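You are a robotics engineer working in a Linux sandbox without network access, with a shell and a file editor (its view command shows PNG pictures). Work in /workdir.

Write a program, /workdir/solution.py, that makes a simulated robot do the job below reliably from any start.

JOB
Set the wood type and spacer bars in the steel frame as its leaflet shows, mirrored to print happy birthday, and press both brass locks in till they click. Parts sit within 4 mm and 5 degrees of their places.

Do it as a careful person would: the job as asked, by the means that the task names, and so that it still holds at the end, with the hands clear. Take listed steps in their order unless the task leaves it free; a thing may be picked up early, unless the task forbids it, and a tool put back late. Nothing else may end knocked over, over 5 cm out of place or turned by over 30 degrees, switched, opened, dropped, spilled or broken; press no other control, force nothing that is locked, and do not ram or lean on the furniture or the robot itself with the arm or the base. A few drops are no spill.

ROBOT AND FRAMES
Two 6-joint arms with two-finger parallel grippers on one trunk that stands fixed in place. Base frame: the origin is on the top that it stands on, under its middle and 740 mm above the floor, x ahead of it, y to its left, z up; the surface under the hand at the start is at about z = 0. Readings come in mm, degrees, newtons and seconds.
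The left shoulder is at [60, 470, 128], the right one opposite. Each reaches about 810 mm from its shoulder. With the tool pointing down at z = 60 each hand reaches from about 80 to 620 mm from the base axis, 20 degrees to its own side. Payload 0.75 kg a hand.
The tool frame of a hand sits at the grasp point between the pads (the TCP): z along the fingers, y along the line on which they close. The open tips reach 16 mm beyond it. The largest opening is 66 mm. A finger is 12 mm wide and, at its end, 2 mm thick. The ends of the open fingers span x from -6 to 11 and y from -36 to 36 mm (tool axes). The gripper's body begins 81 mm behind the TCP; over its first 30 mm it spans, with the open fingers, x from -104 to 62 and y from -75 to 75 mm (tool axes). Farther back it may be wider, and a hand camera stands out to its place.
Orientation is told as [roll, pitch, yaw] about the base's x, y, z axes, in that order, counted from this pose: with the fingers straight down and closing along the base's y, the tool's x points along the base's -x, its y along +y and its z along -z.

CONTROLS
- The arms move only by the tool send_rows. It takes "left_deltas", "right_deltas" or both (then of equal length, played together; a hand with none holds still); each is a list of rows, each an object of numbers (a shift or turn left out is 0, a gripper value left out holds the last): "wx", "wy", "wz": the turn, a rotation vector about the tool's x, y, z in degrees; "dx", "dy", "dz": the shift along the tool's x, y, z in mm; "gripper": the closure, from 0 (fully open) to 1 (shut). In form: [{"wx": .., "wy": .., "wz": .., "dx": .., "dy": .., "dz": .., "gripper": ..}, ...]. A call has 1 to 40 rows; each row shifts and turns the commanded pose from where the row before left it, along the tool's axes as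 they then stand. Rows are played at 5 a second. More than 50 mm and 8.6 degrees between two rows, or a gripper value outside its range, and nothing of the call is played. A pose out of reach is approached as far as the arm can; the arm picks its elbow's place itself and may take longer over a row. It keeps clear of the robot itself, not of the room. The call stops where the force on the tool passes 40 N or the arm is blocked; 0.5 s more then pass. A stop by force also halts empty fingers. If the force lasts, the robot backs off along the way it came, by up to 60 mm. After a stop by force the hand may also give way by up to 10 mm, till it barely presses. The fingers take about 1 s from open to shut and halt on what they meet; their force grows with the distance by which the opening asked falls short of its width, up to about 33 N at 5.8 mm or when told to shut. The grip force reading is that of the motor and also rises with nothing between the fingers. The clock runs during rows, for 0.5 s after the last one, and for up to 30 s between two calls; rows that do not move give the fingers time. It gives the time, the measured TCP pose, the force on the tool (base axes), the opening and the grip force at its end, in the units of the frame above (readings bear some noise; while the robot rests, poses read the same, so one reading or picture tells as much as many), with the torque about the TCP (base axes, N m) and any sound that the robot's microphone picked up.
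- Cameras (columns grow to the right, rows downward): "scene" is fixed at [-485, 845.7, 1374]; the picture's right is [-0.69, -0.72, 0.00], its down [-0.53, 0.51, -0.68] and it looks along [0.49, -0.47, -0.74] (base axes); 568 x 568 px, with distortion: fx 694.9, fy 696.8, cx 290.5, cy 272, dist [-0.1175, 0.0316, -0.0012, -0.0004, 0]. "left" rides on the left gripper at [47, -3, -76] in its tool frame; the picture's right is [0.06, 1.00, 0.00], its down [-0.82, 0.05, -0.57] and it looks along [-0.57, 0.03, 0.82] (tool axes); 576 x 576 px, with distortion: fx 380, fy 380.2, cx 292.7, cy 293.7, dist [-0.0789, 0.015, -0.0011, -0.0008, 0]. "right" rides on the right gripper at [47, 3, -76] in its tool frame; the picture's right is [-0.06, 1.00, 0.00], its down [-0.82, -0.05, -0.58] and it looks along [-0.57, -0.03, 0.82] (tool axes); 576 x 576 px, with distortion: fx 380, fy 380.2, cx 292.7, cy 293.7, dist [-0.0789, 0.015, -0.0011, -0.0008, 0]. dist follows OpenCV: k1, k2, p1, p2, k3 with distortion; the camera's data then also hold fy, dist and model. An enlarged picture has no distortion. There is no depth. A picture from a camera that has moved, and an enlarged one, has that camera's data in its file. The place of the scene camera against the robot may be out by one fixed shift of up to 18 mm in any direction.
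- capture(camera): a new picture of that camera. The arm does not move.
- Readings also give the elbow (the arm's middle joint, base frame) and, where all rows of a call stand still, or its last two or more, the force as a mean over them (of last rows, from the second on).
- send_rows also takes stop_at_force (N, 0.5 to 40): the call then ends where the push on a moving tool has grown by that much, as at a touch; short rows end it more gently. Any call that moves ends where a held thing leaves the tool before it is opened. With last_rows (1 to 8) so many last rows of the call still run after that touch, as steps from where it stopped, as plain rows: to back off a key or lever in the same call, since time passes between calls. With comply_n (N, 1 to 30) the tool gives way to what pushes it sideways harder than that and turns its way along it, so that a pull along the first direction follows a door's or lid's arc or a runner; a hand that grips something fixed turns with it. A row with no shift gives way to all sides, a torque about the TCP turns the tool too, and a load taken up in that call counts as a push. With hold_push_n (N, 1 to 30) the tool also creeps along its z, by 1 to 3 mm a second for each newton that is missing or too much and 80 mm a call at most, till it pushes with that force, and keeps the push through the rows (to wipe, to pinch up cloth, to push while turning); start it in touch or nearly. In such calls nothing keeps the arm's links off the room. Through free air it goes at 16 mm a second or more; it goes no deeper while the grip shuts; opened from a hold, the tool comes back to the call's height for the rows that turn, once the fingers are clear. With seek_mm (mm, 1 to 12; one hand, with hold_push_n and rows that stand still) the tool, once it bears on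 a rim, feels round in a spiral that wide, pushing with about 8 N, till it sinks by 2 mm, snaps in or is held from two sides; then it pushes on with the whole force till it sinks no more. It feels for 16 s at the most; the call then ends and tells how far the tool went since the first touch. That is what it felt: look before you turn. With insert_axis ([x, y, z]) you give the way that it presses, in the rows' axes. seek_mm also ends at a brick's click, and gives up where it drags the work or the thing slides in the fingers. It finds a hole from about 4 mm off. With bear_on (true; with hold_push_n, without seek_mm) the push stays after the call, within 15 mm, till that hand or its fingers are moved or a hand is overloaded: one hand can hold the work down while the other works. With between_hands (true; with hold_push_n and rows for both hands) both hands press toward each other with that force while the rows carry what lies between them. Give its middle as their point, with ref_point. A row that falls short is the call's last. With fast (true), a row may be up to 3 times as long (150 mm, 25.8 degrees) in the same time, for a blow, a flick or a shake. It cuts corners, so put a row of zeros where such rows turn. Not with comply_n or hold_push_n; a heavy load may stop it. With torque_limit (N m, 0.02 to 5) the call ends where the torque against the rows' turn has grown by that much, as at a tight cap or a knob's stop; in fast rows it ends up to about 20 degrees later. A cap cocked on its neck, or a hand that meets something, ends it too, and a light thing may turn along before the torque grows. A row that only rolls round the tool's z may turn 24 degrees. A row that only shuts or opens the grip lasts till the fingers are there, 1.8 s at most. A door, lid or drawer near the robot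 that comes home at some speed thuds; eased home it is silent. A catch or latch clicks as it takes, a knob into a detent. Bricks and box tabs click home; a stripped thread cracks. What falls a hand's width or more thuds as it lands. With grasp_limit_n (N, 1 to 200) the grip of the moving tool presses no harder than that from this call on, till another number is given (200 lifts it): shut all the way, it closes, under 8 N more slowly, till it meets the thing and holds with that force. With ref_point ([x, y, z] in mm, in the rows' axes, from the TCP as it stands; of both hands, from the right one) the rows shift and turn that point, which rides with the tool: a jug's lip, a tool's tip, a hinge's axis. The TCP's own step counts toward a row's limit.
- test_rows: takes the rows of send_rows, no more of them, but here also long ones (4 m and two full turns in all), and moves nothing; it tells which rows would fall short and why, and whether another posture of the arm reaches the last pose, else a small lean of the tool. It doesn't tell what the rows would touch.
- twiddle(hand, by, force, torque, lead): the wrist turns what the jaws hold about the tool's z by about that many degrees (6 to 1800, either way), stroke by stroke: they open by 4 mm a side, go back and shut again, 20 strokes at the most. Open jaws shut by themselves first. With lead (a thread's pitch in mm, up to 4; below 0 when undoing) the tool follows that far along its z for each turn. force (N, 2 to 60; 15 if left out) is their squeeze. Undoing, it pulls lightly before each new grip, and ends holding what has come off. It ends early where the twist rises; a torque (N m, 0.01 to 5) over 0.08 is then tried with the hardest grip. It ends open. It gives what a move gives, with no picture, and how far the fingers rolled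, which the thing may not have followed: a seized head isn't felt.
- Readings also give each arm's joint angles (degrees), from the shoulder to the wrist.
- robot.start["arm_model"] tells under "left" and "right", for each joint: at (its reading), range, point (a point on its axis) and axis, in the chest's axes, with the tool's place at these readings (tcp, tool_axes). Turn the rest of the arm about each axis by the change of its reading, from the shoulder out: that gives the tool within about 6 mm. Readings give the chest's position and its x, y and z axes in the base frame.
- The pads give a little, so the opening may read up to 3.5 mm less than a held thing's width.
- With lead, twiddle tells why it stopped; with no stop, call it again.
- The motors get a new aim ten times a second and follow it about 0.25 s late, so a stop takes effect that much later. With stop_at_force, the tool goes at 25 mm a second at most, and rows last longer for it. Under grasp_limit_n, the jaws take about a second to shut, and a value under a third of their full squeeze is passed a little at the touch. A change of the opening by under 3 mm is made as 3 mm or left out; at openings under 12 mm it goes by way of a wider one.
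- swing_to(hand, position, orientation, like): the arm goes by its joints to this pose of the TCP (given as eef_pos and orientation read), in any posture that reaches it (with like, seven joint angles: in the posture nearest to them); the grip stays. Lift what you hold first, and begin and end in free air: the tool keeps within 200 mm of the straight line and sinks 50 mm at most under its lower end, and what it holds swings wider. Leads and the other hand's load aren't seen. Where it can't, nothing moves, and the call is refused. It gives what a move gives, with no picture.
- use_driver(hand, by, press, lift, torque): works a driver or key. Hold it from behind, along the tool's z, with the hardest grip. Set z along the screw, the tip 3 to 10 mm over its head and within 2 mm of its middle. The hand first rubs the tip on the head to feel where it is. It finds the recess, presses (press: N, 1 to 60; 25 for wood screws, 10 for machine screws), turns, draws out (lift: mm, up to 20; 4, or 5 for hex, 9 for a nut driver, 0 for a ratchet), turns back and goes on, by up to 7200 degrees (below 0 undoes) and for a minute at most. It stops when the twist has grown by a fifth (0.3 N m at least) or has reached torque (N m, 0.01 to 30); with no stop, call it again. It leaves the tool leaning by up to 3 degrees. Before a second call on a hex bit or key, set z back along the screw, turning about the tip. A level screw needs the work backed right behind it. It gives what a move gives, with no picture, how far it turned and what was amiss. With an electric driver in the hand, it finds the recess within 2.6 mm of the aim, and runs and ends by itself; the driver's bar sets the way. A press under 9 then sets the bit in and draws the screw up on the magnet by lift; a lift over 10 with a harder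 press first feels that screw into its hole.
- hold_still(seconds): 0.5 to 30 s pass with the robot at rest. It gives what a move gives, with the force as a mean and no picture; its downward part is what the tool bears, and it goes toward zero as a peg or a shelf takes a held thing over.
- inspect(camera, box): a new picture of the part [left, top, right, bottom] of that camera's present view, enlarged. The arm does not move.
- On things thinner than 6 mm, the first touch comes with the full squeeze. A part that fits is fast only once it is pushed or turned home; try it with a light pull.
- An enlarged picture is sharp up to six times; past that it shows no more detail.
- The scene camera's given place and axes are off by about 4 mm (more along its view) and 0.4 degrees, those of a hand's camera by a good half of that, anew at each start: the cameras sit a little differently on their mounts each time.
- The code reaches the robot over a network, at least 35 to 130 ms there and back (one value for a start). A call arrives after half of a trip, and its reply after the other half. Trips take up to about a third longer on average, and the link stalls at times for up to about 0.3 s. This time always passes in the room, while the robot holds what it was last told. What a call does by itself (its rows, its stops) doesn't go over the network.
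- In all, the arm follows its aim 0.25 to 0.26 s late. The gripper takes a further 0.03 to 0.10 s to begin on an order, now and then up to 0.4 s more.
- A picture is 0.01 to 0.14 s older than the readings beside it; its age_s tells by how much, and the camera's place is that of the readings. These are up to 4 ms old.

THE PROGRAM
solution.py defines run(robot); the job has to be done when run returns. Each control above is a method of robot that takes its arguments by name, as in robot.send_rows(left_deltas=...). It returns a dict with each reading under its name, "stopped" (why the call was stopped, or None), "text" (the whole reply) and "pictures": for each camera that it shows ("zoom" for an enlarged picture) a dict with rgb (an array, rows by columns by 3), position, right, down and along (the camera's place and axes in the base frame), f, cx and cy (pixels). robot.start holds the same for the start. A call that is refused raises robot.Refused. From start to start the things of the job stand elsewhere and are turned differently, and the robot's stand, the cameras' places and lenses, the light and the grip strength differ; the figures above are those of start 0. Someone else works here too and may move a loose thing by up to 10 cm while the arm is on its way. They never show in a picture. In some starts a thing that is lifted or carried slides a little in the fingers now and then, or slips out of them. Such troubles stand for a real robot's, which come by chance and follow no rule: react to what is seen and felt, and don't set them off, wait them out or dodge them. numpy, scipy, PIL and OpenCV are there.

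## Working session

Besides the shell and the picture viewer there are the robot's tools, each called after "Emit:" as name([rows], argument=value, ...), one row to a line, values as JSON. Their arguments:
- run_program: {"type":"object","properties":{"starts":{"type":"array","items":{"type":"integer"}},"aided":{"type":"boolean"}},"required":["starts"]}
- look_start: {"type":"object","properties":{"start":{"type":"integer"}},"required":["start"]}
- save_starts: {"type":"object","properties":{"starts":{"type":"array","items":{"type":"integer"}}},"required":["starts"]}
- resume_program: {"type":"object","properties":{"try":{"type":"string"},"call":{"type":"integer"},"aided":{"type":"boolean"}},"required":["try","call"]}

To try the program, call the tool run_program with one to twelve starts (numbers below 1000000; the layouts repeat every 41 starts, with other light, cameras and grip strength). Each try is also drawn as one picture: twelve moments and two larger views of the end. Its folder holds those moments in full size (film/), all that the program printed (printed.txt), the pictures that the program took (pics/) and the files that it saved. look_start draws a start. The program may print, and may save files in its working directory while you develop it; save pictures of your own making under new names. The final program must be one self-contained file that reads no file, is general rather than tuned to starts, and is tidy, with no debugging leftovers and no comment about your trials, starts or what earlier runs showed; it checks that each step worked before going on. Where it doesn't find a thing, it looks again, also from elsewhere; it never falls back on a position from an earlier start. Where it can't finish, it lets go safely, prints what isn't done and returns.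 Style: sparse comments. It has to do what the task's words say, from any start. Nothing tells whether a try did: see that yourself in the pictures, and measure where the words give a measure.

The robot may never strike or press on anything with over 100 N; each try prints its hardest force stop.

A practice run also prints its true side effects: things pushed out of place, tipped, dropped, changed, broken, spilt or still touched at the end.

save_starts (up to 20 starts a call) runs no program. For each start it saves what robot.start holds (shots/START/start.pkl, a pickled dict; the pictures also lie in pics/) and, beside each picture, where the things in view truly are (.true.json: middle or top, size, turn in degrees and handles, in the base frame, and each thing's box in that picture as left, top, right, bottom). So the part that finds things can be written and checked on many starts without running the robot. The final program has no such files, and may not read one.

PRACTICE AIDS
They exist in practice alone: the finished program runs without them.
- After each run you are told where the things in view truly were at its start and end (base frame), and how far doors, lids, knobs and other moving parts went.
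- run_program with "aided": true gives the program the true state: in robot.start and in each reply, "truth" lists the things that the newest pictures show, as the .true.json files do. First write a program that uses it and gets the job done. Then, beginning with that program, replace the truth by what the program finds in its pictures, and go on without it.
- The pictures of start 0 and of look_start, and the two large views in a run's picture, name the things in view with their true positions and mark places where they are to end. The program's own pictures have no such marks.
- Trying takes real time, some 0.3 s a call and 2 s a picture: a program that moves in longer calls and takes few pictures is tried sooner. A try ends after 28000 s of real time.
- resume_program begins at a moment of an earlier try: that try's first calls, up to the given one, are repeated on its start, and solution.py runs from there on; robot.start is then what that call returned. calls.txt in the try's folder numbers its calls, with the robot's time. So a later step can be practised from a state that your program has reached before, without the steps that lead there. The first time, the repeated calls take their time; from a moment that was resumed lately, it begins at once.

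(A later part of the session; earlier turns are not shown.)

```bash
cd /workdir; sed -n '/== step 7/,$p' runs/023_start22/log.txt | cut -c1-150 | head -8; echo ......;  sed -n '/== step 1 /,$p' runs/023_start5/log.txt | cut -c1-150 | grep -v '^      ' | head -40; echo ....;  sed -n '/== step 15 /,$p' runs/023_start13/log.txt | cut -c1-150 | grep -v '^      ' | head -20; echo ....;  sed -n '/== step 12 /,$p' runs/023_start37/log.txt | cut -c1-150 | grep -v '^      ' | head -60
```

```text
== step 7 call 183 t 447.5 cpu 103
  [186] inspect flower@[543, 340, 16] 224/90 -> flower@[544, 339, 18] 241/96
  [190] pick left True open 32.7/34.0 tilt 12 q [  5.  38.  62.  24.  91. 121.] 
Trying again: no clear way for the arm
== step 7 call 190 t 470.3 cpu 108
Trying again: no clear way for the arm
== step 7 call 190 t 470.3 cpu 109
Trying again: no clear way for the arm
......
== step 1 call 66 t 154.7 cpu 83
  [68] sight F [321.  -48.2   8.7   0.   -0.1   0. ] None
  [73] sight F [320.3 -47.4   9.7  -0.    0.1   0. ] None
  [75] inspect flower@[517, 207, 18] 199/80 -> flower@[517, 206, 20] 269/108
  [78] pick left True open 26.7/28.0 tilt 15 q [ 28.  27.  79.   6.  60. 149.] rest [299.4 164.8  19. ]
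  STOP 79 stopped in row 22 (left hand): the held thing left the tool; the commanded pose is now the measured one
  SOUND 79 heard thud
Trying again: the flower slipped out of the hand
== step 1 call 82 t 197.0 cpu 90
  [84] inspect flower@[301, 162, 20] 252/101 -> flower@[303, 161, 20] 259/104
  [87] pick left True open 32.9/34.0 tilt 32 q [ 68.  20.  96. -31.  79. -56.] 
  [89] sight F [321.  -47.7   9.3   0.   -0.1   0. ] G [0.9 8.4 0.2] pad [ 0.2 -0.2  4.2] q0.74
  [96] sight F [322.  -48.1   8.7  -0.1   0.1  -0.1] None
== step 2 call 96 t 234.2 cpu 94
  [99] inspect H@[293, -443, 17] 207/83 -> H@[297, -446, 21] 221/88
  [102] pick right True open 32.9/34.0 tilt 25 q [ 25.  -7. 129. -23.  75. -47.] 
  [104] sight F [322.6 -47.5   9.5   0.   -0.1  -0.2] G [ 0.  -3.5  0.3] pad [ 0.2 -1.1  4.4] q0.79
  [112] sight F [323.5 -47.1  10.6   0.1  -0.1   0. ] None
== step 3 call 112 t 273.6 cpu 98
  [115] inspect A@[196, 263, 18] 221/88 -> A@[195, 261, 18] 223/89
  [120] pick left True open 32.9/34.0 tilt 25 q [ 42. -25. 146.  25.  46. 114.] 
  [122] sight F [321.  -48.1   9.5   0.    0.    0. ] G [0.8 0.2 0. ] pad [0.2 1.4 2. ] q0.67
  [130] sight F [321.3 -47.9   9.4   0.1   0.1   0. ] None
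== step 4 call 130 t 314.8 cpu 103
  [133] inspect P@[489, -370, 20] 211/66 -> P@[491, -370, 22] 208/83
  [136] pick right True open 32.9/34.0 tilt 25 q [ 11.  40.  60.   3. 106.  12.] 
Trying again: no clear way for the arm
== step 4 call 136 t 337.0 cpu 109
Trying again: no clear way for the arm
== step 4 call 136 t 337.0 cpu 110
Trying again: no clear way for the arm
== step 4 call 136 t 337.0 cpu 111
Trying again: no clear way for the arm
== step 4 call 136 t 337.0 cpu 112
Trying again: no clear way for the arm
== step 4 call 136 t 337.0 cpu 113
Trying again: no clear way for the arm
== step 4 call 136 t 337.0 cpu 114
Trying again: no clear way for the arm
== step 4 call 136 t 337.0 cpu 115
....
== step 15 call 773 t 888.4 cpu 233
  [1047] inspect A@[206, -456, 17] 249/100 -> A@[205, -457, 17] 240/96
  [1705] inspect A@[205, -457, 17] 240/96 -> A@[205, -457, 17] 235/94
  [2278] inspect A@[205, -457, 17] 235/94 -> A@[205, -456, 17] 151/60
  [2613] inspect flower@[132, -526, 10] 41/5 -> None
  [2619] inspect lock_@[164, -458, 17] 51/21 -> None
  [2625] inspect lock@[117, 548, 11] 62/0 -> P@[129, 550, 10] 51/10
  [2650] inspect B_@[155, 557, 11] 67/17 -> H@[173, 565, 10] 64/20
  [2674] inspect flower_@[177, 501, 13] 82/4 -> None
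  [2693] inspect I_@[87, 571, 17] 52/13 -> None
  [2697] inspect Y@[112, 550, 10] 55/2 -> None
  [2705] inspect flower_@[180, 485, 13] 41/17 -> None
  [2715] inspect flower_@[36, 559, 13] 48/1 -> None
  [2725] inspect flower_@[36, 559, 13] 48/1 -> None
  [2731] inspect lock_@[215, 348, 16] 48/3 -> None
  [2750] inspect I_@[87, 571, 17] 52/13 -> None
  [2982] inspect A@[205, -456, 17] 151/60 -> A@[205, -457, 17] 238/95
  [3252] inspect lock_@[496, 28, 15] 221/0 -> lock_@[496, 29, 14] 268/0
  [3256] inspect bar@[334, 362, 8] 327/131 -> None
  [3262] inspect lock_@[223, 347, 20] 43/14 -> None
....
== step 12 call 304 t 726.0 cpu 147
  [309] inspect T@[87, 275, 10] 205/82 -> T@[86, 275, 11] 199/80
  [316] pick left True open 18.0/19.0 tilt 15 q [ 64. -25. 144.  18.  61.  78.] rest [272.7 211.   19. ]
  STOP 318 stopped in row 5 (left hand): the held thing left the tool; the commanded pose is now the measured one
Trying again: the T slipped out of the hand
== step 12 call 321 t 755.2 cpu 157
  [325] inspect T@[117, 270, 11] 213/71 -> T@[115, 269, 11] 198/79
  [330] pick left True open 33.0/34.0 tilt 25 q [ 47. -22. 144.  29.  62.  69.] 
  [333] sight F [269.7  -0.5   9.6   0.1   0.   -0.7] G [-1.   0.5 -0.5] pad [0.  0.2 2.3] q0.66
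  [340] sight F [270.3  -0.6   9.1   0.1   0.1  -0.6] None
== step 13 call 340 t 795.3 cpu 162
  [343] inspect H@[384, -242, 19] 177/71 -> H@[385, -243, 22] 230/92
  [347] pick right True open 33.0/34.0 tilt 25 q [24. 21. 91. 20. 82. 50.] 
  [349] sight F [270.5   0.    9.3  -0.1  -0.2  -0.7] G [ 0.5 -2.   0.5] pad [0.3 1.  4.5] q0.76
  [355] sight F [270.3  -0.3   9.1   0.1  -0.   -0.6] None
== step 14 call 355 t 833.1 cpu 168
  [360] inspect D@[130, 187, 14] 228/66 -> D@[127, 187, 16] 238/95
  [364] pick left True open 21.0/22.0 tilt 11 q [ 68.  -6. 124.  14.  62.  61.] rest [272.7 211.   19. ]
  [372] inspect D@[273, 211, 19] 238/0 -> D@[273, 212, 19] 203/81
  [377] pick left True open 33.0/34.0 tilt 25 q [ 65.   2. 117. -26.  65. -71.] 
  [379] sight F [269.4  -0.5   8.9   0.1  -0.   -0.8] G [-0.1 -1.5  0.2] pad [-0.1 -1.3  0.1] q0.77
  [385] sight F [269.6  -0.2   8.8  -0.   -0.   -0.7] None
== step 15 call 385 t 899.0 cpu 174
  [387] inspect A@[247, 318, 18] 155/62 -> A@[243, 319, 17] 207/83
  [391] pick left False open 50.1/34.0 tilt 25 q [ 35. -36. 150.   8.  41. 166.] 
  [393] inspect A@[243, 319, 17] 207/83 -> A@[243, 319, 17] 212/85
  [397] pick left False open 50.1/34.0 tilt 24 q [ 35. -35. 149.   7.  41. 166.] 
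  [399] inspect A@[243, 319, 17] 212/85 -> A@[244, 319, 18] 195/78
  [403] pick left False open 50.1/34.0 tilt 24 q [ 35. -35. 150.   7.  41. 167.] 
  [405] inspect A@[244, 319, 18] 195/78 -> A@[241, 318, 17] 117/47
  [410] pick left False open 50.1/34.0 tilt 24 q [ 37. -36. 150.   6.  41. 168.] 
  [415] inspect D@[477, -24, 19] 40/7 -> None
  [420] inspect lock@[123, 544, 11] 50/0 -> None
  [424] inspect lock_@[454, -21, 15] 207/0 -> lock_@[455, -23, 16] 259/65
  [428] inspect A@[241, 318, 17] 117/47 -> A@[244, 319, 17] 172/69
  [434] pick left False open 50.1/34.0 tilt 24 q [ 35. -35. 150.   8.  41. 165.] 
  [467] inspect bar@[486, -273, 7] 272/109 -> None
  [502] inspect bar@[490, 260, 7] 222/89 -> None
Traceback (most recent call last):
  File "solution.py", line 1635, in work
    self.advance()
    ~~~~~~~~~~~~^^
  File "solution.py", line 1706, in advance
    adv()
    ~~~^^
  File "solution.py", line 1605, in advance
    arm = self.fetch(slot.part.name, self.frame @ slot.T)
  File "solution.py", line 1420, in fetch
    raise Failure(f"no {name} could be found and taken")
<run_path>.Failure: no A could be found and taken
```

```bash
cd /workdir; grep -n -B12 -A22 'frame is not' runs/023_start16/log.txt | cut -c1-150; sed -n '/== step 17 /,$p' runs/023_start16/log.txt | cut -c1-150 | head -60
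```

```text
178-      [-1.4  0.   0.   0.   0.   0. ] push 6.5 [-3.7, 0.2, 1.0]
179-      [-1.6  0.   0.   0.   0.   0. ] push 3.5 [-2.1, -0.7, -0.2]
180-      [-1.4  0.   0.   0.   0.   0. ] push 6.5 [-2.7, 0.9, 0.2]
181-      [-1.5  0.   0.   0.   0.   0. ] push 3.5 [-2.5, 1.3, 0.2]
182-      [-1.2  0.   0.   0.   0.   0. ] push 6.5 [-4.1, 1.7, -0.3]
183-      [-5.2  0.   0.   0.   0.   0. ] push 3.5 [-6.8, 10.6, -2.2]
184-      [-4.9  0.   0.   0.   0.   0. ] push 6.5 [-6.0, 9.3, -1.2]
185-      [-2.4  0.   0.   0.   0.   0. ] push 3.5 [-4.2, 7.7, 0.9]
186-      [-1.9  0.   0.   0.   0.   0. ] push 6.5 [-5.8, 8.1, 0.8]
187-      [-0.6  0.   0.   0.   0.   0. ] push 3.5 [-4.8, 10.5, -1.1]
188-      [-0.3  0.   0.   0.   0.   0. ] push 3.5 [-3.2, 6.3, -0.4]
189-      [3.5 0.  0.  0.  0.  0. ] push 3.5 [-0.5, 2.1, 0.3]
190:Trying again: the frame is not where it was
191-== step 17 call 405 t 988.8 cpu 162
192-  [407] inspect bar@[405, 276, 17] 482/193 -> bar@[405, 274, 16] 416/166
193-  [411] pick left True open 15.8/17.0 tilt -0 q [ 29.  12. 101.   2.  66. -72.] rest [280.8 163.5  16.5]
194-  [419] inspect bar@[281, 163, 16] 416/0 -> bar@[281, 166, 15] 426/170
195-  [422] pick right True open 15.8/17.0 tilt 32 q [ 59.  56.  34.  27.  77. 115.] 
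196-  [424] sight F [336.9 -99.7   8.6  -0.   -0.1  17.2] G [0.1 9.1 0.1] pad [  0.3 -44.1   0.5] q0.64
197-      [-3.6 -3.2 28.5 -8.2  0.2 -0.3] (-4, -3, 30, -8)
198-      [-2.9 -2.9 22.6 -7.9 -0.  -0.2] (-4, -4, 24, -8)
199-      [-0.1 -2.9 22.  -8.3  0.1  0.3] (1.5, -4, 24, -8)
200-      [ 0.6 -1.3 16.8 -7.6 -0.1 -0.1] (1, -4, 14, -8)
201-      [ 2.5  2.1 16.6 -7.7 -0.3 -0.2] (1, 2.5, 14, -8)
202-  [433] sight F [337.  -99.7   9.7  -0.   -0.1  17.2] None
203-      [ 1.8 -1.7  0.  -0.  -0.  -1.8] bar 0.26 n39 free 0.23 [ 0.2 -0.3  0.   0.1 -0.8 -0.1]
204-== step 18 call 433 t 1058.8 cpu 168
205-  [435] inspect lock_@[501, -225, 14] 195/30 -> lock_@[501, -227, 14] 268/40
206-  [439] pick right True open 21.0/22.0 tilt 14 q [  31.   22.   88.   -7.   57. -165.] rest [ 230.8 -261.5   15.5]
207-  [446] inspect lock_@[231, -262, 16] 268/0 -> lock_@[231, -264, 12] 332/54
208-  [451] pick right True open 44.0/45.0 tilt 1 q [ 51. -11. 130.  -2.  62. -86.] rest [ 230.8 -261.5   15.5]
209-  [458] inspect lock_@[231, -262, 16] 332/0 -> lock_@[230, -259, 14] 335/58
210-  [462] pick right True open 44.0/45.0 tilt -1 q [ 51. -10. 129.  -2.  62.  35.] rest [ 230.8 -261.5   15.5]
211-  [469] inspect lock_@[231, -262, 16] 335/0 -> lock_@[230, -261, 13] 329/58
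212-  [473] pick right True open 21.0/22.0 tilt -0 q [ 51. -11. 131.  -2.  61. 124.] rest [ 230.8 -261.5   15.5]
== step 17 call 384 t 929.9 cpu 161
  [386] sight F [330.2 -46.5   7.2   0.1  -0.2   0.2] None
      [-1.6  0.   0.   0.   0.   0. ] push 3.5 [-1.8, 0.2, -0.7]
      [-1.4  0.   0.   0.   0.   0. ] push 6.5 [-3.7, 0.2, 1.0]
      [-1.6  0.   0.   0.   0.   0. ] push 3.5 [-2.1, -0.7, -0.2]
      [-1.4  0.   0.   0.   0.   0. ] push 6.5 [-2.7, 0.9, 0.2]
      [-1.5  0.   0.   0.   0.   0. ] push 3.5 [-2.5, 1.3, 0.2]
      [-1.2  0.   0.   0.   0.   0. ] push 6.5 [-4.1, 1.7, -0.3]
      [-5.2  0.   0.   0.   0.   0. ] push 3.5 [-6.8, 10.6, -2.2]
      [-4.9  0.   0.   0.   0.   0. ] push 6.5 [-6.0, 9.3, -1.2]
      [-2.4  0.   0.   0.   0.   0. ] push 3.5 [-4.2, 7.7, 0.9]
      [-1.9  0.   0.   0.   0.   0. ] push 6.5 [-5.8, 8.1, 0.8]
      [-0.6  0.   0.   0.   0.   0. ] push 3.5 [-4.8, 10.5, -1.1]
      [-0.3  0.   0.   0.   0.   0. ] push 3.5 [-3.2, 6.3, -0.4]
      [3.5 0.  0.  0.  0.  0. ] push 3.5 [-0.5, 2.1, 0.3]
Trying again: the frame is not where it was
== step 17 call 405 t 988.8 cpu 162
  [407] inspect bar@[405, 276, 17] 482/193 -> bar@[405, 274, 16] 416/166
  [411] pick left True open 15.8/17.0 tilt -0 q [ 29.  12. 101.   2.  66. -72.] rest [280.8 163.5  16.5]
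  [419] inspect bar@[281, 163, 16] 416/0 -> bar@[281, 166, 15] 426/170
  [422] pick right True open 15.8/17.0 tilt 32 q [ 59.  56.  34.  27.  77. 115.] 
  [424] sight F [336.9 -99.7   8.6  -0.   -0.1  17.2] G [0.1 9.1 0.1] pad [  0.3 -44.1   0.5] q0.64
      [-3.6 -3.2 28.5 -8.2  0.2 -0.3] (-4, -3, 30, -8)
      [-2.9 -2.9 22.6 -7.9 -0.  -0.2] (-4, -4, 24, -8)
      [-0.1 -2.9 22.  -8.3  0.1  0.3] (1.5, -4, 24, -8)
      [ 0.6 -1.3 16.8 -7.6 -0.1 -0.1] (1, -4, 14, -8)
      [ 2.5  2.1 16.6 -7.7 -0.3 -0.2] (1, 2.5, 14, -8)
  [433] sight F [337.  -99.7   9.7  -0.   -0.1  17.2] None
      [ 1.8 -1.7  0.  -0.  -0.  -1.8] bar 0.26 n39 free 0.23 [ 0.2 -0.3  0.   0.1 -0.8 -0.1]
== step 18 call 433 t 1058.8 cpu 168
  [435] inspect lock_@[501, -225, 14] 195/30 -> lock_@[501, -227, 14] 268/40
  [439] pick right True open 21.0/22.0 tilt 14 q [  31.   22.   88.   -7.   57. -165.] rest [ 230.8 -261.5   15.5]
  [446] inspect lock_@[231, -262, 16] 268/0 -> lock_@[231, -264, 12] 332/54
  [451] pick right True open 44.0/45.0 tilt 1 q [ 51. -11. 130.  -2.  62. -86.] rest [ 230.8 -261.5   15.5]
  [458] inspect lock_@[231, -262, 16] 332/0 -> lock_@[230, -259, 14] 335/58
  [462] pick right True open 44.0/45.0 tilt -1 q [ 51. -10. 129.  -2.  62.  35.] rest [ 230.8 -261.5   15.5]
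  [469] inspect lock_@[231, -262, 16] 335/0 -> lock_@[230, -261, 13] 329/58
  [473] pick right True open 21.0/22.0 tilt -0 q [ 51. -11. 131.  -2.  61. 124.] rest [ 230.8 -261.5   15.5]
  [480] inspect lock_@[231, -262, 16] 329/0 -> lock_@[232, -261, 12] 335/54
  [486] pick right True open 21.0/22.0 tilt -0 q [ 51. -10. 129.  -2.  62.   3.] rest [ 230.8 -261.5   15.5]
  [493] inspect lock_@[231, -262, 16] 335/0 -> lock_@[232, -263, 13] 333/55
  [497] pick right True open 21.0/22.0 tilt 0 q [ 51. -10. 129.  -2.  62.   4.] rest [ 230.8 -261.5   15.5]
  [504] inspect lock_@[231, -262, 16] 333/0 -> lock_@[232, -263, 12] 334/55
  [508] pick right True open 21.0/22.0 tilt 0 q [ 51. -10. 129.  -2.  62.   4.] rest [ 230.8 -261.5   15.5]
  [515] inspect lock_@[231, -262, 16] 334/0 -> lock_@[232, -263, 12] 333/55
  [519] pick right True open 44.0/45.0 tilt 1 q [ 52. -10. 130.  -2.  62. -85.] rest [ 230.8 -261.5   15.5]
  [526] inspect lock_@[231, -262, 16] 333/0 -> lock_@[230, -260, 13] 340/60
  [530] pick right True open 21.0/22.0 tilt -0 q [ 51. -11. 130.  -2.  61. 124.] rest [ 230.8 -261.5   15.5]
  [537] inspect lock_@[231, -262, 16] 340/0 -> lock_@[233, -262, 12] 333/54
  [541] pick right True open 21.0/22.0 tilt -0 q [ 51. -10. 129.  -2.  62.   4.] rest [ 230.8 -261.5   15.5]
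  [548] inspect lock_@[231, -262, 16] 333/0 -> lock_@[232, -261, 13] 333/55
  [553] pick right True open 44.0/45.0 tilt 1 q [ 52. -10. 129.  -2.  62. -85.] rest [ 230.8 -261.5   15.5]
  [560] inspect lock_@[231, -262, 16] 333/0 -> lock_@[230, -260, 13] 339/59
  [566] pick right True open 44.0/45.0 tilt -1 q [ 51. -10. 129.  -2.  61.  35.] rest [ 230.8 -261.5   15.5]
  [573] inspect lock_@[231, -262, 16] 339/0 -> lock_@[230, -261, 13] 333/58
  [577] pick right True open 44.0/45.0 tilt -1 q [ 51. -10. 129.  -2.  62.  34.] rest [ 230.8 -261.5   15.5]
  [584] inspect lock_@[231, -262, 16] 333/0 -> lock_@[229, -260, 13] 335/58
  [589] pick right True open 44.0/45.0 tilt -1 q [ 51. -10. 130.  -2.  61.  34.] rest [ 230.8 -261.5   15.5]
  [596] inspect lock_@[231, -262, 16] 335/0 -> lock_@[230, -261, 13] 332/56
  [602] pick right True open 44.0/45.0 tilt -1 q [ 51. -10. 130.  -2.  62.  34.] rest [ 230.8 -261.5   15.5]
```

```bash
cd /workdir/w; wc -l src/*.py; cat src/a_geom.py src/b_shapes.py src/c_view.py
```

```text
  128 src/a_geom.py
  132 src/b_shapes.py
  169 src/c_view.py
  227 src/c_wfind.py
  242 src/d_arm.py
  263 src/e_bench.py
  259 src/f_fetch.py
  220 src/g_job.py
 1640 total
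import copy
import itertools

import cv2
import numpy as np
from numpy.lib.stride_tricks import sliding_window_view
from numpy.linalg import inv, norm
from scipy.spatial.transform import Rotation

cv2.setNumThreads(1)


class Failure(Exception):
    """The job cannot be finished."""


class Mishap(Exception):
    """A step went wrong and is to be tried again."""


def Rx(deg):
    c, s = np.cos(np.radians(deg)), np.sin(np.radians(deg))
    return np.array([[1, 0, 0], [0, c, -s], [0, s, c]])


def Ry(deg):
    c, s = np.cos(np.radians(deg)), np.sin(np.radians(deg))
    return np.array([[c, 0, s], [0, 1, 0], [-s, 0, c]])


def Rz(deg):
    c, s = np.cos(np.radians(deg)), np.sin(np.radians(deg))
    return np.array([[c, -s, 0], [s, c, 0], [0, 0, 1]])


EYE = np.eye(3)
DOWN = np.diag([-1.0, 1.0, -1.0])


def pose(R=EYE, p=(0, 0, 0)):
    T = np.eye(4)
    T[:3, :3], T[:3, 3] = R, p
    return T


def shift(x=0, y=0, z=0):
    return pose(EYE, (x, y, z))


def apply(T, P):
    return np.asarray(P, float) @ T[:3, :3].T + T[:3, 3]


def turn(deg):
    return cv2.Rodrigues(np.radians(np.asarray(deg, float)))[0]


def twist(v):
    return pose(turn(v[3:]), v[:3])


def untwist(T):
    return np.r_[T[:3, 3], Rotation.from_matrix(T[:3, :3]).as_rotvec(degrees=True)]


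def heading(T):
    return np.degrees(np.arctan2(T[1, 0] - T[0, 1], T[0, 0] + T[1, 1]))


def level(T, z):
    return pose(Rz(heading(T)), (*T[:2, 3], z))


def unit(v):
    return v / (norm(v, axis=-1, keepdims=True) + 1e-12)


def angle(a, b):
    return np.degrees(np.arccos(np.clip(unit(a) @ unit(b), -1, 1)))


def span(x0, x1, y0, y1, z0, z1):
    """A box as (pose, half sizes)."""
    return shift((x0 + x1) / 2, (y0 + y1) / 2, (z0 + z1) / 2), np.abs([x1 - x0, y1 - y0, z1 - z0]) / 2


def moved(T, boxes):
    return [(T @ B, half) for B, half in boxes]


def grid(*axes):
    return np.array(list(itertools.product(*axes)), float)


CORNERS = grid(*[(-1, 1)] * 3)


def corners(box):
    return apply(box[0], CORNERS * box[1])


def distance(P, box):
    """Signed distance of points from a box."""
    d = np.abs((P - box[0][:3, 3]) @ box[0][:3, :3]) - box[1]
    return norm(np.maximum(d, 0), axis=-1) + np.minimum(d.max(-1), 0)


def hidden(P, eye, boxes):
    out = np.zeros(len(P), bool)
    for T, half in boxes:
        a = (P - T[:3, 3]) @ T[:3, :3]
        d = (eye - P) @ T[:3, :3] + 1e-9
        t1, t2 = (0.15 - half - a) / d, (half - 0.15 - a) / d
        near, far = np.minimum(t1, t2).max(1), np.maximum(t1, t2).min(1)
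        out |= (near < far) & (far > 0) & (near < 1)
    return out


def along(segments, step):
    """Points and directions sampled along line segments."""
    P, D = [], []
    for a, b in np.asarray(segments, float):
        n = max(1, round(norm(b - a) / step))
        P.append(a + np.outer((np.arange(n) + 0.5) / n, b - a))
        D.append(np.tile(unit(b - a), (n, 1)))
    return np.vstack(P), np.vstack(D)




# Measures in mm. A part's x runs up its letter, its z out of its face; its origin is the body's middle.
ROWS = (("flower", "Y", "P", "P", "A", "H", "flower"), ("Y", "A", "D", "H", "T", "R", "I", "B"))
WIDTHS = dict(flower=28, H=22, A=24, P=20, Y=20, B=21, I=12, R=22, T=19, D=22)
SLAB = 9.0
FLOOR, RIM = 5.0, 15.0
FAR, SIDE, TEETH, NEAR, NOTCH = 66.7, 82.0, -54.7, -68.8, (17.0, 63.0)
OUTER = (80.6, 96.0)
WOOD, INK, BRASS, ORANGE = range(8, 12)


def bowl(stem, tip, top, bottom):
    r = min((top - bottom) / 2, 8.5)
    a = np.radians(np.arange(0, 181, 12))
    arc = np.column_stack([tip + r * (1 - np.sin(a)), np.where(a < np.pi / 2, top - r, bottom + r) + r * np.cos(a)])
    return [(stem, top), *arc, (stem, bottom)]


def stem(u):
    return [(u, -18), (u, 18)]


GLYPHS = dict(
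    H=[stem(-7.1), stem(7.1), [(-7, 0), (7, 0)]],
    I=[stem(0)],
    T=[stem(0), [(-9, 12.6), (9, 12.6)]],
    Y=[[(-7, 18), (0, -2), (7, 18)], [(0, -2), (0, -18)]],
    A=[[(-8.5, -18), (0, 16), (8.5, -18)], [(-5, -6.2), (5, -6.2)]],
    P=[stem(6), bowl(6, -5.7, 12.6, -1.6)],
    R=[stem(7), bowl(7, -6.7, 12.6, -0.5), [(-0.3, -0.5), (-7.7, -18)]],
    B=[stem(6.5), bowl(6.5, -5.5, 12.6, 0.6), bowl(6.5, -6.5, 0.6, -12.6)],
    D=[stem(7), bowl(7, -7, 12.6, -12.6)],
)


def ink_of(name, half, k=8):
    """The dark marks on a part's face, drawn at k pixels per mm as seen from above."""
    mid = np.array([half[1], half[0]]) * k
    im = np.zeros((2 * mid[::-1]).astype(int) + 1, np.uint8)

    def px(uv):
        return np.round(mid + np.multiply(uv, (k, -k))).astype(np.int32)

    if name == "flower":
        for r, size, a in [(0, 2.7, 0)] + [(7.1, 3.15, np.radians(30 + 60 * i)) for i in range(6)]:
            cv2.circle(im, px((r * np.cos(a), r * np.sin(a))).tolist(), round(size * k), 1, -1)
    elif name in GLYPHS:
        cv2.polylines(im, [px(line) for line in GLYPHS[name]], False, 1, round(3.7 * k))
        im[:5 * k // 2] = im[-5 * k // 2:] = im[:, :2 * k] = im[:, -2 * k:] = 0
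    return im, lambda p: ((mid - p) / k)[..., ::-1]


class Shape:
    """A thing's edges (points P, directions D) and its solid boxes."""

    def __init__(self, segments, solids, step):
        self.P, self.D = along(segments, step)
        self.solids = solids


class Part(Shape):
    def __init__(self, name, size, relief, colour):
        self.name, self.half, self.relief = name, np.array(size) / 2, relief
        self.kind = name if name in ("bar", "lock") else "block"
        self.twofold = name in ("flower", "H", "I", "bar", "lock")
        self.bulk = shift(z=relief / 2), self.half + (0, 0, relief / 2)
        ends = CORNERS * self.half
        segments = [(a, b) for a, b in itertools.combinations(ends, 2) if (a != b).sum() == 1]
        super().__init__(segments, [(shift(), self.half)], 4 if name == "bar" else 2)
        self.rim = along(segments, 8 if name == "bar" else 4)
        self.body = len(self.P)
        ink, to_mm = ink_of(name, self.half)
        top = self.half[2] + relief
        for c in cv2.findContours(ink, cv2.RETR_LIST, cv2.CHAIN_APPROX_NONE)[0]:
            xy = to_mm(c[:, 0])
            d = np.roll(xy, -5, 0) - np.roll(xy, 5, 0)
            keep = [i for i in range(8, len(xy), 20) if norm(d[i]) > 1.1]
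            self.P = np.vstack([self.P, np.column_stack([xy[keep], np.full(len(keep), top)])])
            self.D = np.vstack([self.D, np.column_stack([unit(d[keep]), np.zeros(len(keep))])])
        spots = []
        for axis, s in itertools.product(range(3), (-1, 1)):
            if (axis, s) == (2, 1) and ink.any():
                continue
            grids = [np.linspace(-h + 2.5, h - 2.5, max(2, round(h / 4))) for h in self.half]
            grids[axis] = [s * self.half[axis]]
            face = list(itertools.product(*grids))
            spots += [(*p, *(s * EYE[axis]), 4 * self.half.prod() / self.half[axis] / len(face), colour) for p in face]
        for area, z, kind, least in ((ink, top, INK, 9), (1 - ink, top - relief / 3, colour, 11)) if ink.any() else ():
            depth = cv2.distanceTransform(np.pad(area, 1), cv2.DIST_L2, 3)[1:-1, 1:-1]
            found = []
            while depth.max() >= min(least, 1.2 * 8 * relief + 1):
                v, u = np.unravel_index(depth.argmax(), depth.shape)
                found.append(to_mm(np.array([u, v])))
                cv2.circle(depth, (int(u), int(v)), 30, 0, -1)
            spots += [(*p, z, 0, 0, 1, area.sum() / 64 / len(found), kind) for p in found]
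        self.spots = np.array(spots)
        uv = grid(*(np.arange(12, n - 8, 10) for n in ink.shape[::-1])).astype(int)
        self.pattern = cv2.blur(ink.astype(np.float32), (7, 7))[uv[:, 1], uv[:, 0]]
        self.face = np.column_stack([to_mm(uv), np.full(len(uv), top)])

    def drop(self, R):
        """How far the part reaches below its origin when turned by R."""
        return -corners((pose(R) @ self.bulk[0], self.bulk[1]))[:, 2].min()


def frame_shape():
    (X, Y), (n0, n1) = OUTER, NOTCH
    half = [(FAR, SIDE), (TEETH, SIDE), (TEETH, n1), (NEAR, n1), (NEAR, n0), (TEETH, n0)]
    inner = half + [(x, -y) for x, y in half[::-1]]
    segments = []
    for ring, low in (([(X, Y), (X, -Y), (-X, -Y), (-X, Y)], 0), (inner, FLOOR)):
        segments += [((*a, z), (*b, z)) for a, b in zip(ring, ring[1:] + ring[:1]) for z in (low, RIM)]
    walls = [(FAR, X, -Y, Y), (-X, NEAR, -Y, Y), (-X, X, SIDE, Y), (-X, X, -Y, -SIDE),
             (-X, TEETH, -n0, n0), (-X, TEETH, n1, Y), (-X, TEETH, -Y, -n1)]
    return Shape(segments, [span(*w, 0, RIM) for w in walls] + [span(-X, X, -Y, Y, 0, FLOOR)], 4)


def finger_shape(opening, length=45):
    segments = []
    for s in (-1, 1):
        y, z = s * opening / 2, 16 - length
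        back = y + s * 0.04 * length
        segments += [((-1.5, y, 16), (8.6, y, 16)), ((-1.5, y, 16), (-1.5 - 0.17 * length, back, z)),
                     ((8.6, y + s * 1.5, 16), (8.6 + 0.24 * length, y + s * (1.5 + 0.32 * length), z))]
    return Shape(segments, [], 1.5)


FRAME = frame_shape()
PARTS = {name: Part(name, (34, w, 20), 3, WOOD) for name, w in WIDTHS.items()}
PARTS["bar"] = Part("bar", (17, 162, 15), 0, ORANGE)
PARTS["lock"] = Part("lock", (13, 45, 22), 0, BRASS)


def finger_points(opening, grow=0.0):
    """The corners of the two fingers in the tool frame."""
    out = []
    for s in (-1, 1):
        out.append(np.array([(x, s * (opening / 2 + y), 16 - d)
                             for d in (-grow, 85) for x in (-1.5 - grow - 0.17 * d, 8.6 + grow + 0.24 * d)
                             for y in (0.04 * d - grow, 1.5 + grow + 0.32 * d)]))
    return out


def sample(im, uv, mode=cv2.INTER_LINEAR):
    flat = uv.reshape(-1, uv.shape[-2], 2).astype(np.float32)
    return cv2.remap(im, flat, None, mode).reshape(uv.shape[:-1] + im.shape[2:])


class View:
    """An undistorted picture and the pose T of its camera."""

    def __init__(self, pic, T):
        self.T, self.f, self.c = T, pic["f"], np.array([pic["cx"], pic["cy"]])
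        self.K = np.array([[self.f, 0, self.c[0]], [0, self.f, self.c[1]], [0, 0, 1]])
        lens = self.K.copy()
        lens[1, 1] = pic.get("fy", self.f)
        self.rgb = cv2.undistort(np.ascontiguousarray(pic["rgb"]), lens, np.array(pic.get("dist", [0.0] * 5)), None, self.K)
        self.log = cv2.GaussianBlur(np.log(self.rgb.astype(np.float32) + 25), (0, 0), 0.7)
        self.free = self.all()

    def all(self):
        return np.pad(np.ones(np.subtract(self.rgb.shape[:2], 6), np.uint8), 3)

    def unmasked(self):
        view = copy.copy(self)
        view.free = self.all()
        return view

    @property
    def eye(self):
        return self.T[:3, 3]

    def pixels(self, Pc):
        return Pc[..., :2] / np.maximum(Pc[..., 2:], 5) * self.f + self.c

    def project(self, P):
        return self.pixels(apply(inv(self.T), P))

    def cover(self, mask, P, value=0):
        """Paints over the hull of some points."""
        Pc = apply(inv(self.T), P)
        front, back = Pc[Pc[:, 2] >= 6], Pc[Pc[:, 2] < 6]
        cuts = [a + (b - a) * (a[2] - 6) / (a[2] - b[2]) for a in front for b in back]
        if len(front):
            cv2.fillConvexPoly(mask, cv2.convexHull(np.round(self.pixels(np.array([*front, *cuts]))).astype(np.int32)), value)

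    def sees(self, P):
        return sample(self.free, self.project(P)[None], cv2.INTER_NEAREST)[0] > 0

    def edge_offsets(self, uv, t, sigma):
        """How far from each point, across its edge, the picture has an edge, and how clear that is."""
        n = t[:, ::-1] * (1, -1)
        s = np.arange(-int(2 * sigma) - 2, int(2 * sigma) + 2.1, 0.5)
        Q = uv[:, None] + n[:, None] * s[:, None]
        line = sum(sample(self.log, Q + t[:, None] * k) for k in (-1.5, 0, 1.5)) / 3
        free = sample(self.free, Q, cv2.INTER_NEAREST)
        G = norm(line[:, 4:] - line[:, :-4], axis=2)
        a, b, c = G[:, :-2], G[:, 1:-1], G[:, 2:]
        peak = np.tanh(b / 0.25) * (b >= a) * (b > c) * free[:, 5:-1] * free[:, 1:-5]
        k = (peak * np.exp(-0.5 * (s[3:-3] / sigma) ** 2)).argmax(1)
        a, b, c, peak = (m[np.arange(len(k)), k] for m in (a, b, c, peak))
        return n, s[3:-3][k] + 0.25 * (a - c) / np.minimum(a - 2 * b + c, -1e-6) * (peak > 0), peak

    def fit(self, shape, T, cov, sigmas=(4, 2.5, 1.5, 1), others=(), mean=None):
        """Moves a shape from T onto the picture's edges; cov is the doubt of mean, in the shape's axes."""
        mean, prior = T if mean is None else mean, inv(cov)
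        seen = ~hidden(shape.P, apply(inv(T), self.eye), shape.solids) & ~hidden(apply(T, shape.P), self.eye, others)
        seen &= self.sees(apply(T, shape.P))
        P, D = shape.P[seen], shape.D[seen]
        if len(P) < 8:
            return Fit(T, np.zeros((6, 6)), seen, np.zeros(len(P)))
        for sigma in sigmas:
            M = inv(self.T) @ T
            Pc = apply(M, P)
            uv = self.pixels(Pc)
            n, r, clear = self.edge_offsets(uv, unit(self.pixels(Pc + 0.5 * D @ M[:3, :3].T) - uv), sigma)
            g = (np.column_stack([n, -(n * Pc[:, :2]).sum(1) / Pc[:, 2]]) * self.f / Pc[:, 2:]) @ M[:3, :3]
            J = np.hstack([g, np.radians(np.cross(P, g))])
            pull, x = prior @ untwist(inv(mean) @ T), np.zeros(6)
            for _ in range(4):
                w = clear * np.exp(-0.5 * (r / sigma) ** 2) / (1 + (2 * (r - J @ x) / sigma) ** 2) / sigma ** 2
                info = J.T @ (J * w[:, None])
                x = np.linalg.solve(info + prior, J.T @ (w * r) - pull)
            T = T @ twist(x)
        return Fit(T, info, seen, clear * np.exp(-0.5 * ((r - J @ x) / sigma) ** 2))


class Fit:
    def __init__(self, T, info, seen, match):
        self.T, self.info, self.seen, self.match = T, info, seen, match
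        self.quality = match.sum() / (len(match) + 5)


def doubt(*sigmas):
    return np.diag(np.square(np.array(sigmas, float)))


class Plan:
    """A view laid out flat on the level z around a centre, with maps of its edges by direction."""

    def __init__(self, view, centre, z, reach, mm):
        self.view, self.z, self.mm = view, z, mm
        self.size = 2 * int(reach / mm) + 1
        self.origin = np.asarray(centre[:2], float) - mm * (self.size // 2)
        W = inv(view.T)
        self.H = view.K @ np.column_stack([W[:3, 0] * mm, W[:3, 1] * mm, apply(W, (*self.origin, z))])
        blur = 0.4 * mm * view.f / norm(view.eye - (*centre[:2], z))
        self.free = self.warp(view.free, cv2.INTER_NEAREST)
        soft = cv2.GaussianBlur(self.warp(cv2.GaussianBlur(view.log, (0, 0), blur)), (0, 0), 0.7)
        gx, gy = cv2.Sobel(soft, -1, 1, 0) / 8, cv2.Sobel(soft, -1, 0, 1) / 8
        xx, xy, yy = ((a * b).sum(2) for a, b in ((gx, gx), (gx, gy), (gy, gy)))
        clear = np.tanh(np.sqrt(xx + yy) / 0.07) * cv2.erode(self.free, np.ones((3, 3))) / (xx + yy + 1e-9)
        self.maps = []
        for a in np.arange(8) * np.pi / 4:
            agree = np.maximum((xx - yy) * np.cos(a) + 2 * xy * np.sin(a), 0) * clear
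            self.maps.append(agree.astype(np.float32))

    def warp(self, im, mode=cv2.INTER_LINEAR):
        return cv2.warpPerspective(im, self.H, (self.size,) * 2, flags=mode | cv2.WARP_INVERSE_MAP)

    def flat(self, P):
        eye = self.view.eye
        xy = eye[:2] + (P[..., :2] - eye[:2]) * (self.z - eye[2]) / (P[..., 2:] - eye[2])
        return (xy - self.origin) / self.mm

    def edges(self, P, D):
        """Places and map numbers of edge points."""
        uv = self.flat(P)
        t = self.flat(P + D) - uv
        return uv, np.round(np.arctan2(t[..., 0], -t[..., 1]) / (np.pi / 8)).astype(int) % 8


def search_frame(view, guess, reach=130):
    """The frame's pose in a view whose camera pose is still rough."""
    plan = Plan(view, guess, SLAB + RIM, reach + 150, 2.0)
    maps = [cv2.GaussianBlur(m, (0, 0), 0.8) for m in plan.maps]
    n, found = int(reach / 2), []
    for yaw, z in itertools.product(range(-20, 21, 4), (-15, 0, 15)):
        T = pose(Rz(yaw), (*guess[:2], SLAB + z))
        keep = ~hidden(FRAME.P, apply(inv(T), view.eye), FRAME.solids)
        uv, k = plan.edges(apply(T, FRAME.P[keep][::2]), FRAME.D[keep][::2] @ T[:3, :3].T)
        uv = np.clip(np.round(uv).astype(int), n, plan.size - n - 1)
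        score = sum(maps[c][v - n:v + n + 1, u - n:u + n + 1] for (u, v), c in zip(uv, k)) / len(k)
        i, j = np.unravel_index(score.argmax(), score.shape)
        found.append((score.max(), shift(2 * (j - n), 2 * (i - n)) @ T))
    fits = []
    for _, T in sorted(found, key=lambda f: -f[0])[:6]:
        for sigmas in ((6, 5, 4, 3), (3, 2, 1.5, 1, 1)):
            fit = view.fit(FRAME, T, doubt(20, 20, 20, 5, 5, 5), sigmas)
            T = fit.T
        fits.append(fit)
    return max(fits, key=lambda f: f.match.sum())


def track(view, shape, T, cov, others=(), spread=2.0):
    """A shape's pose in a view, near T."""
    starts = spread * np.array([(0, 0, 0), (1, 1, 0), (1, -1, 0), (-1, 1, 0), (-1, -1, 0), (0, 0, 1), (0, 0, -1)])
    sigmas = max(3, spread * view.f / norm(view.eye - T[:3, 3])), 3, 2, 1.5, 1
    fits = [view.fit(shape, T @ shift(*d), cov, sigmas, others, T) for d in starts]
    return max(fits, key=lambda f: f.match.sum())
```

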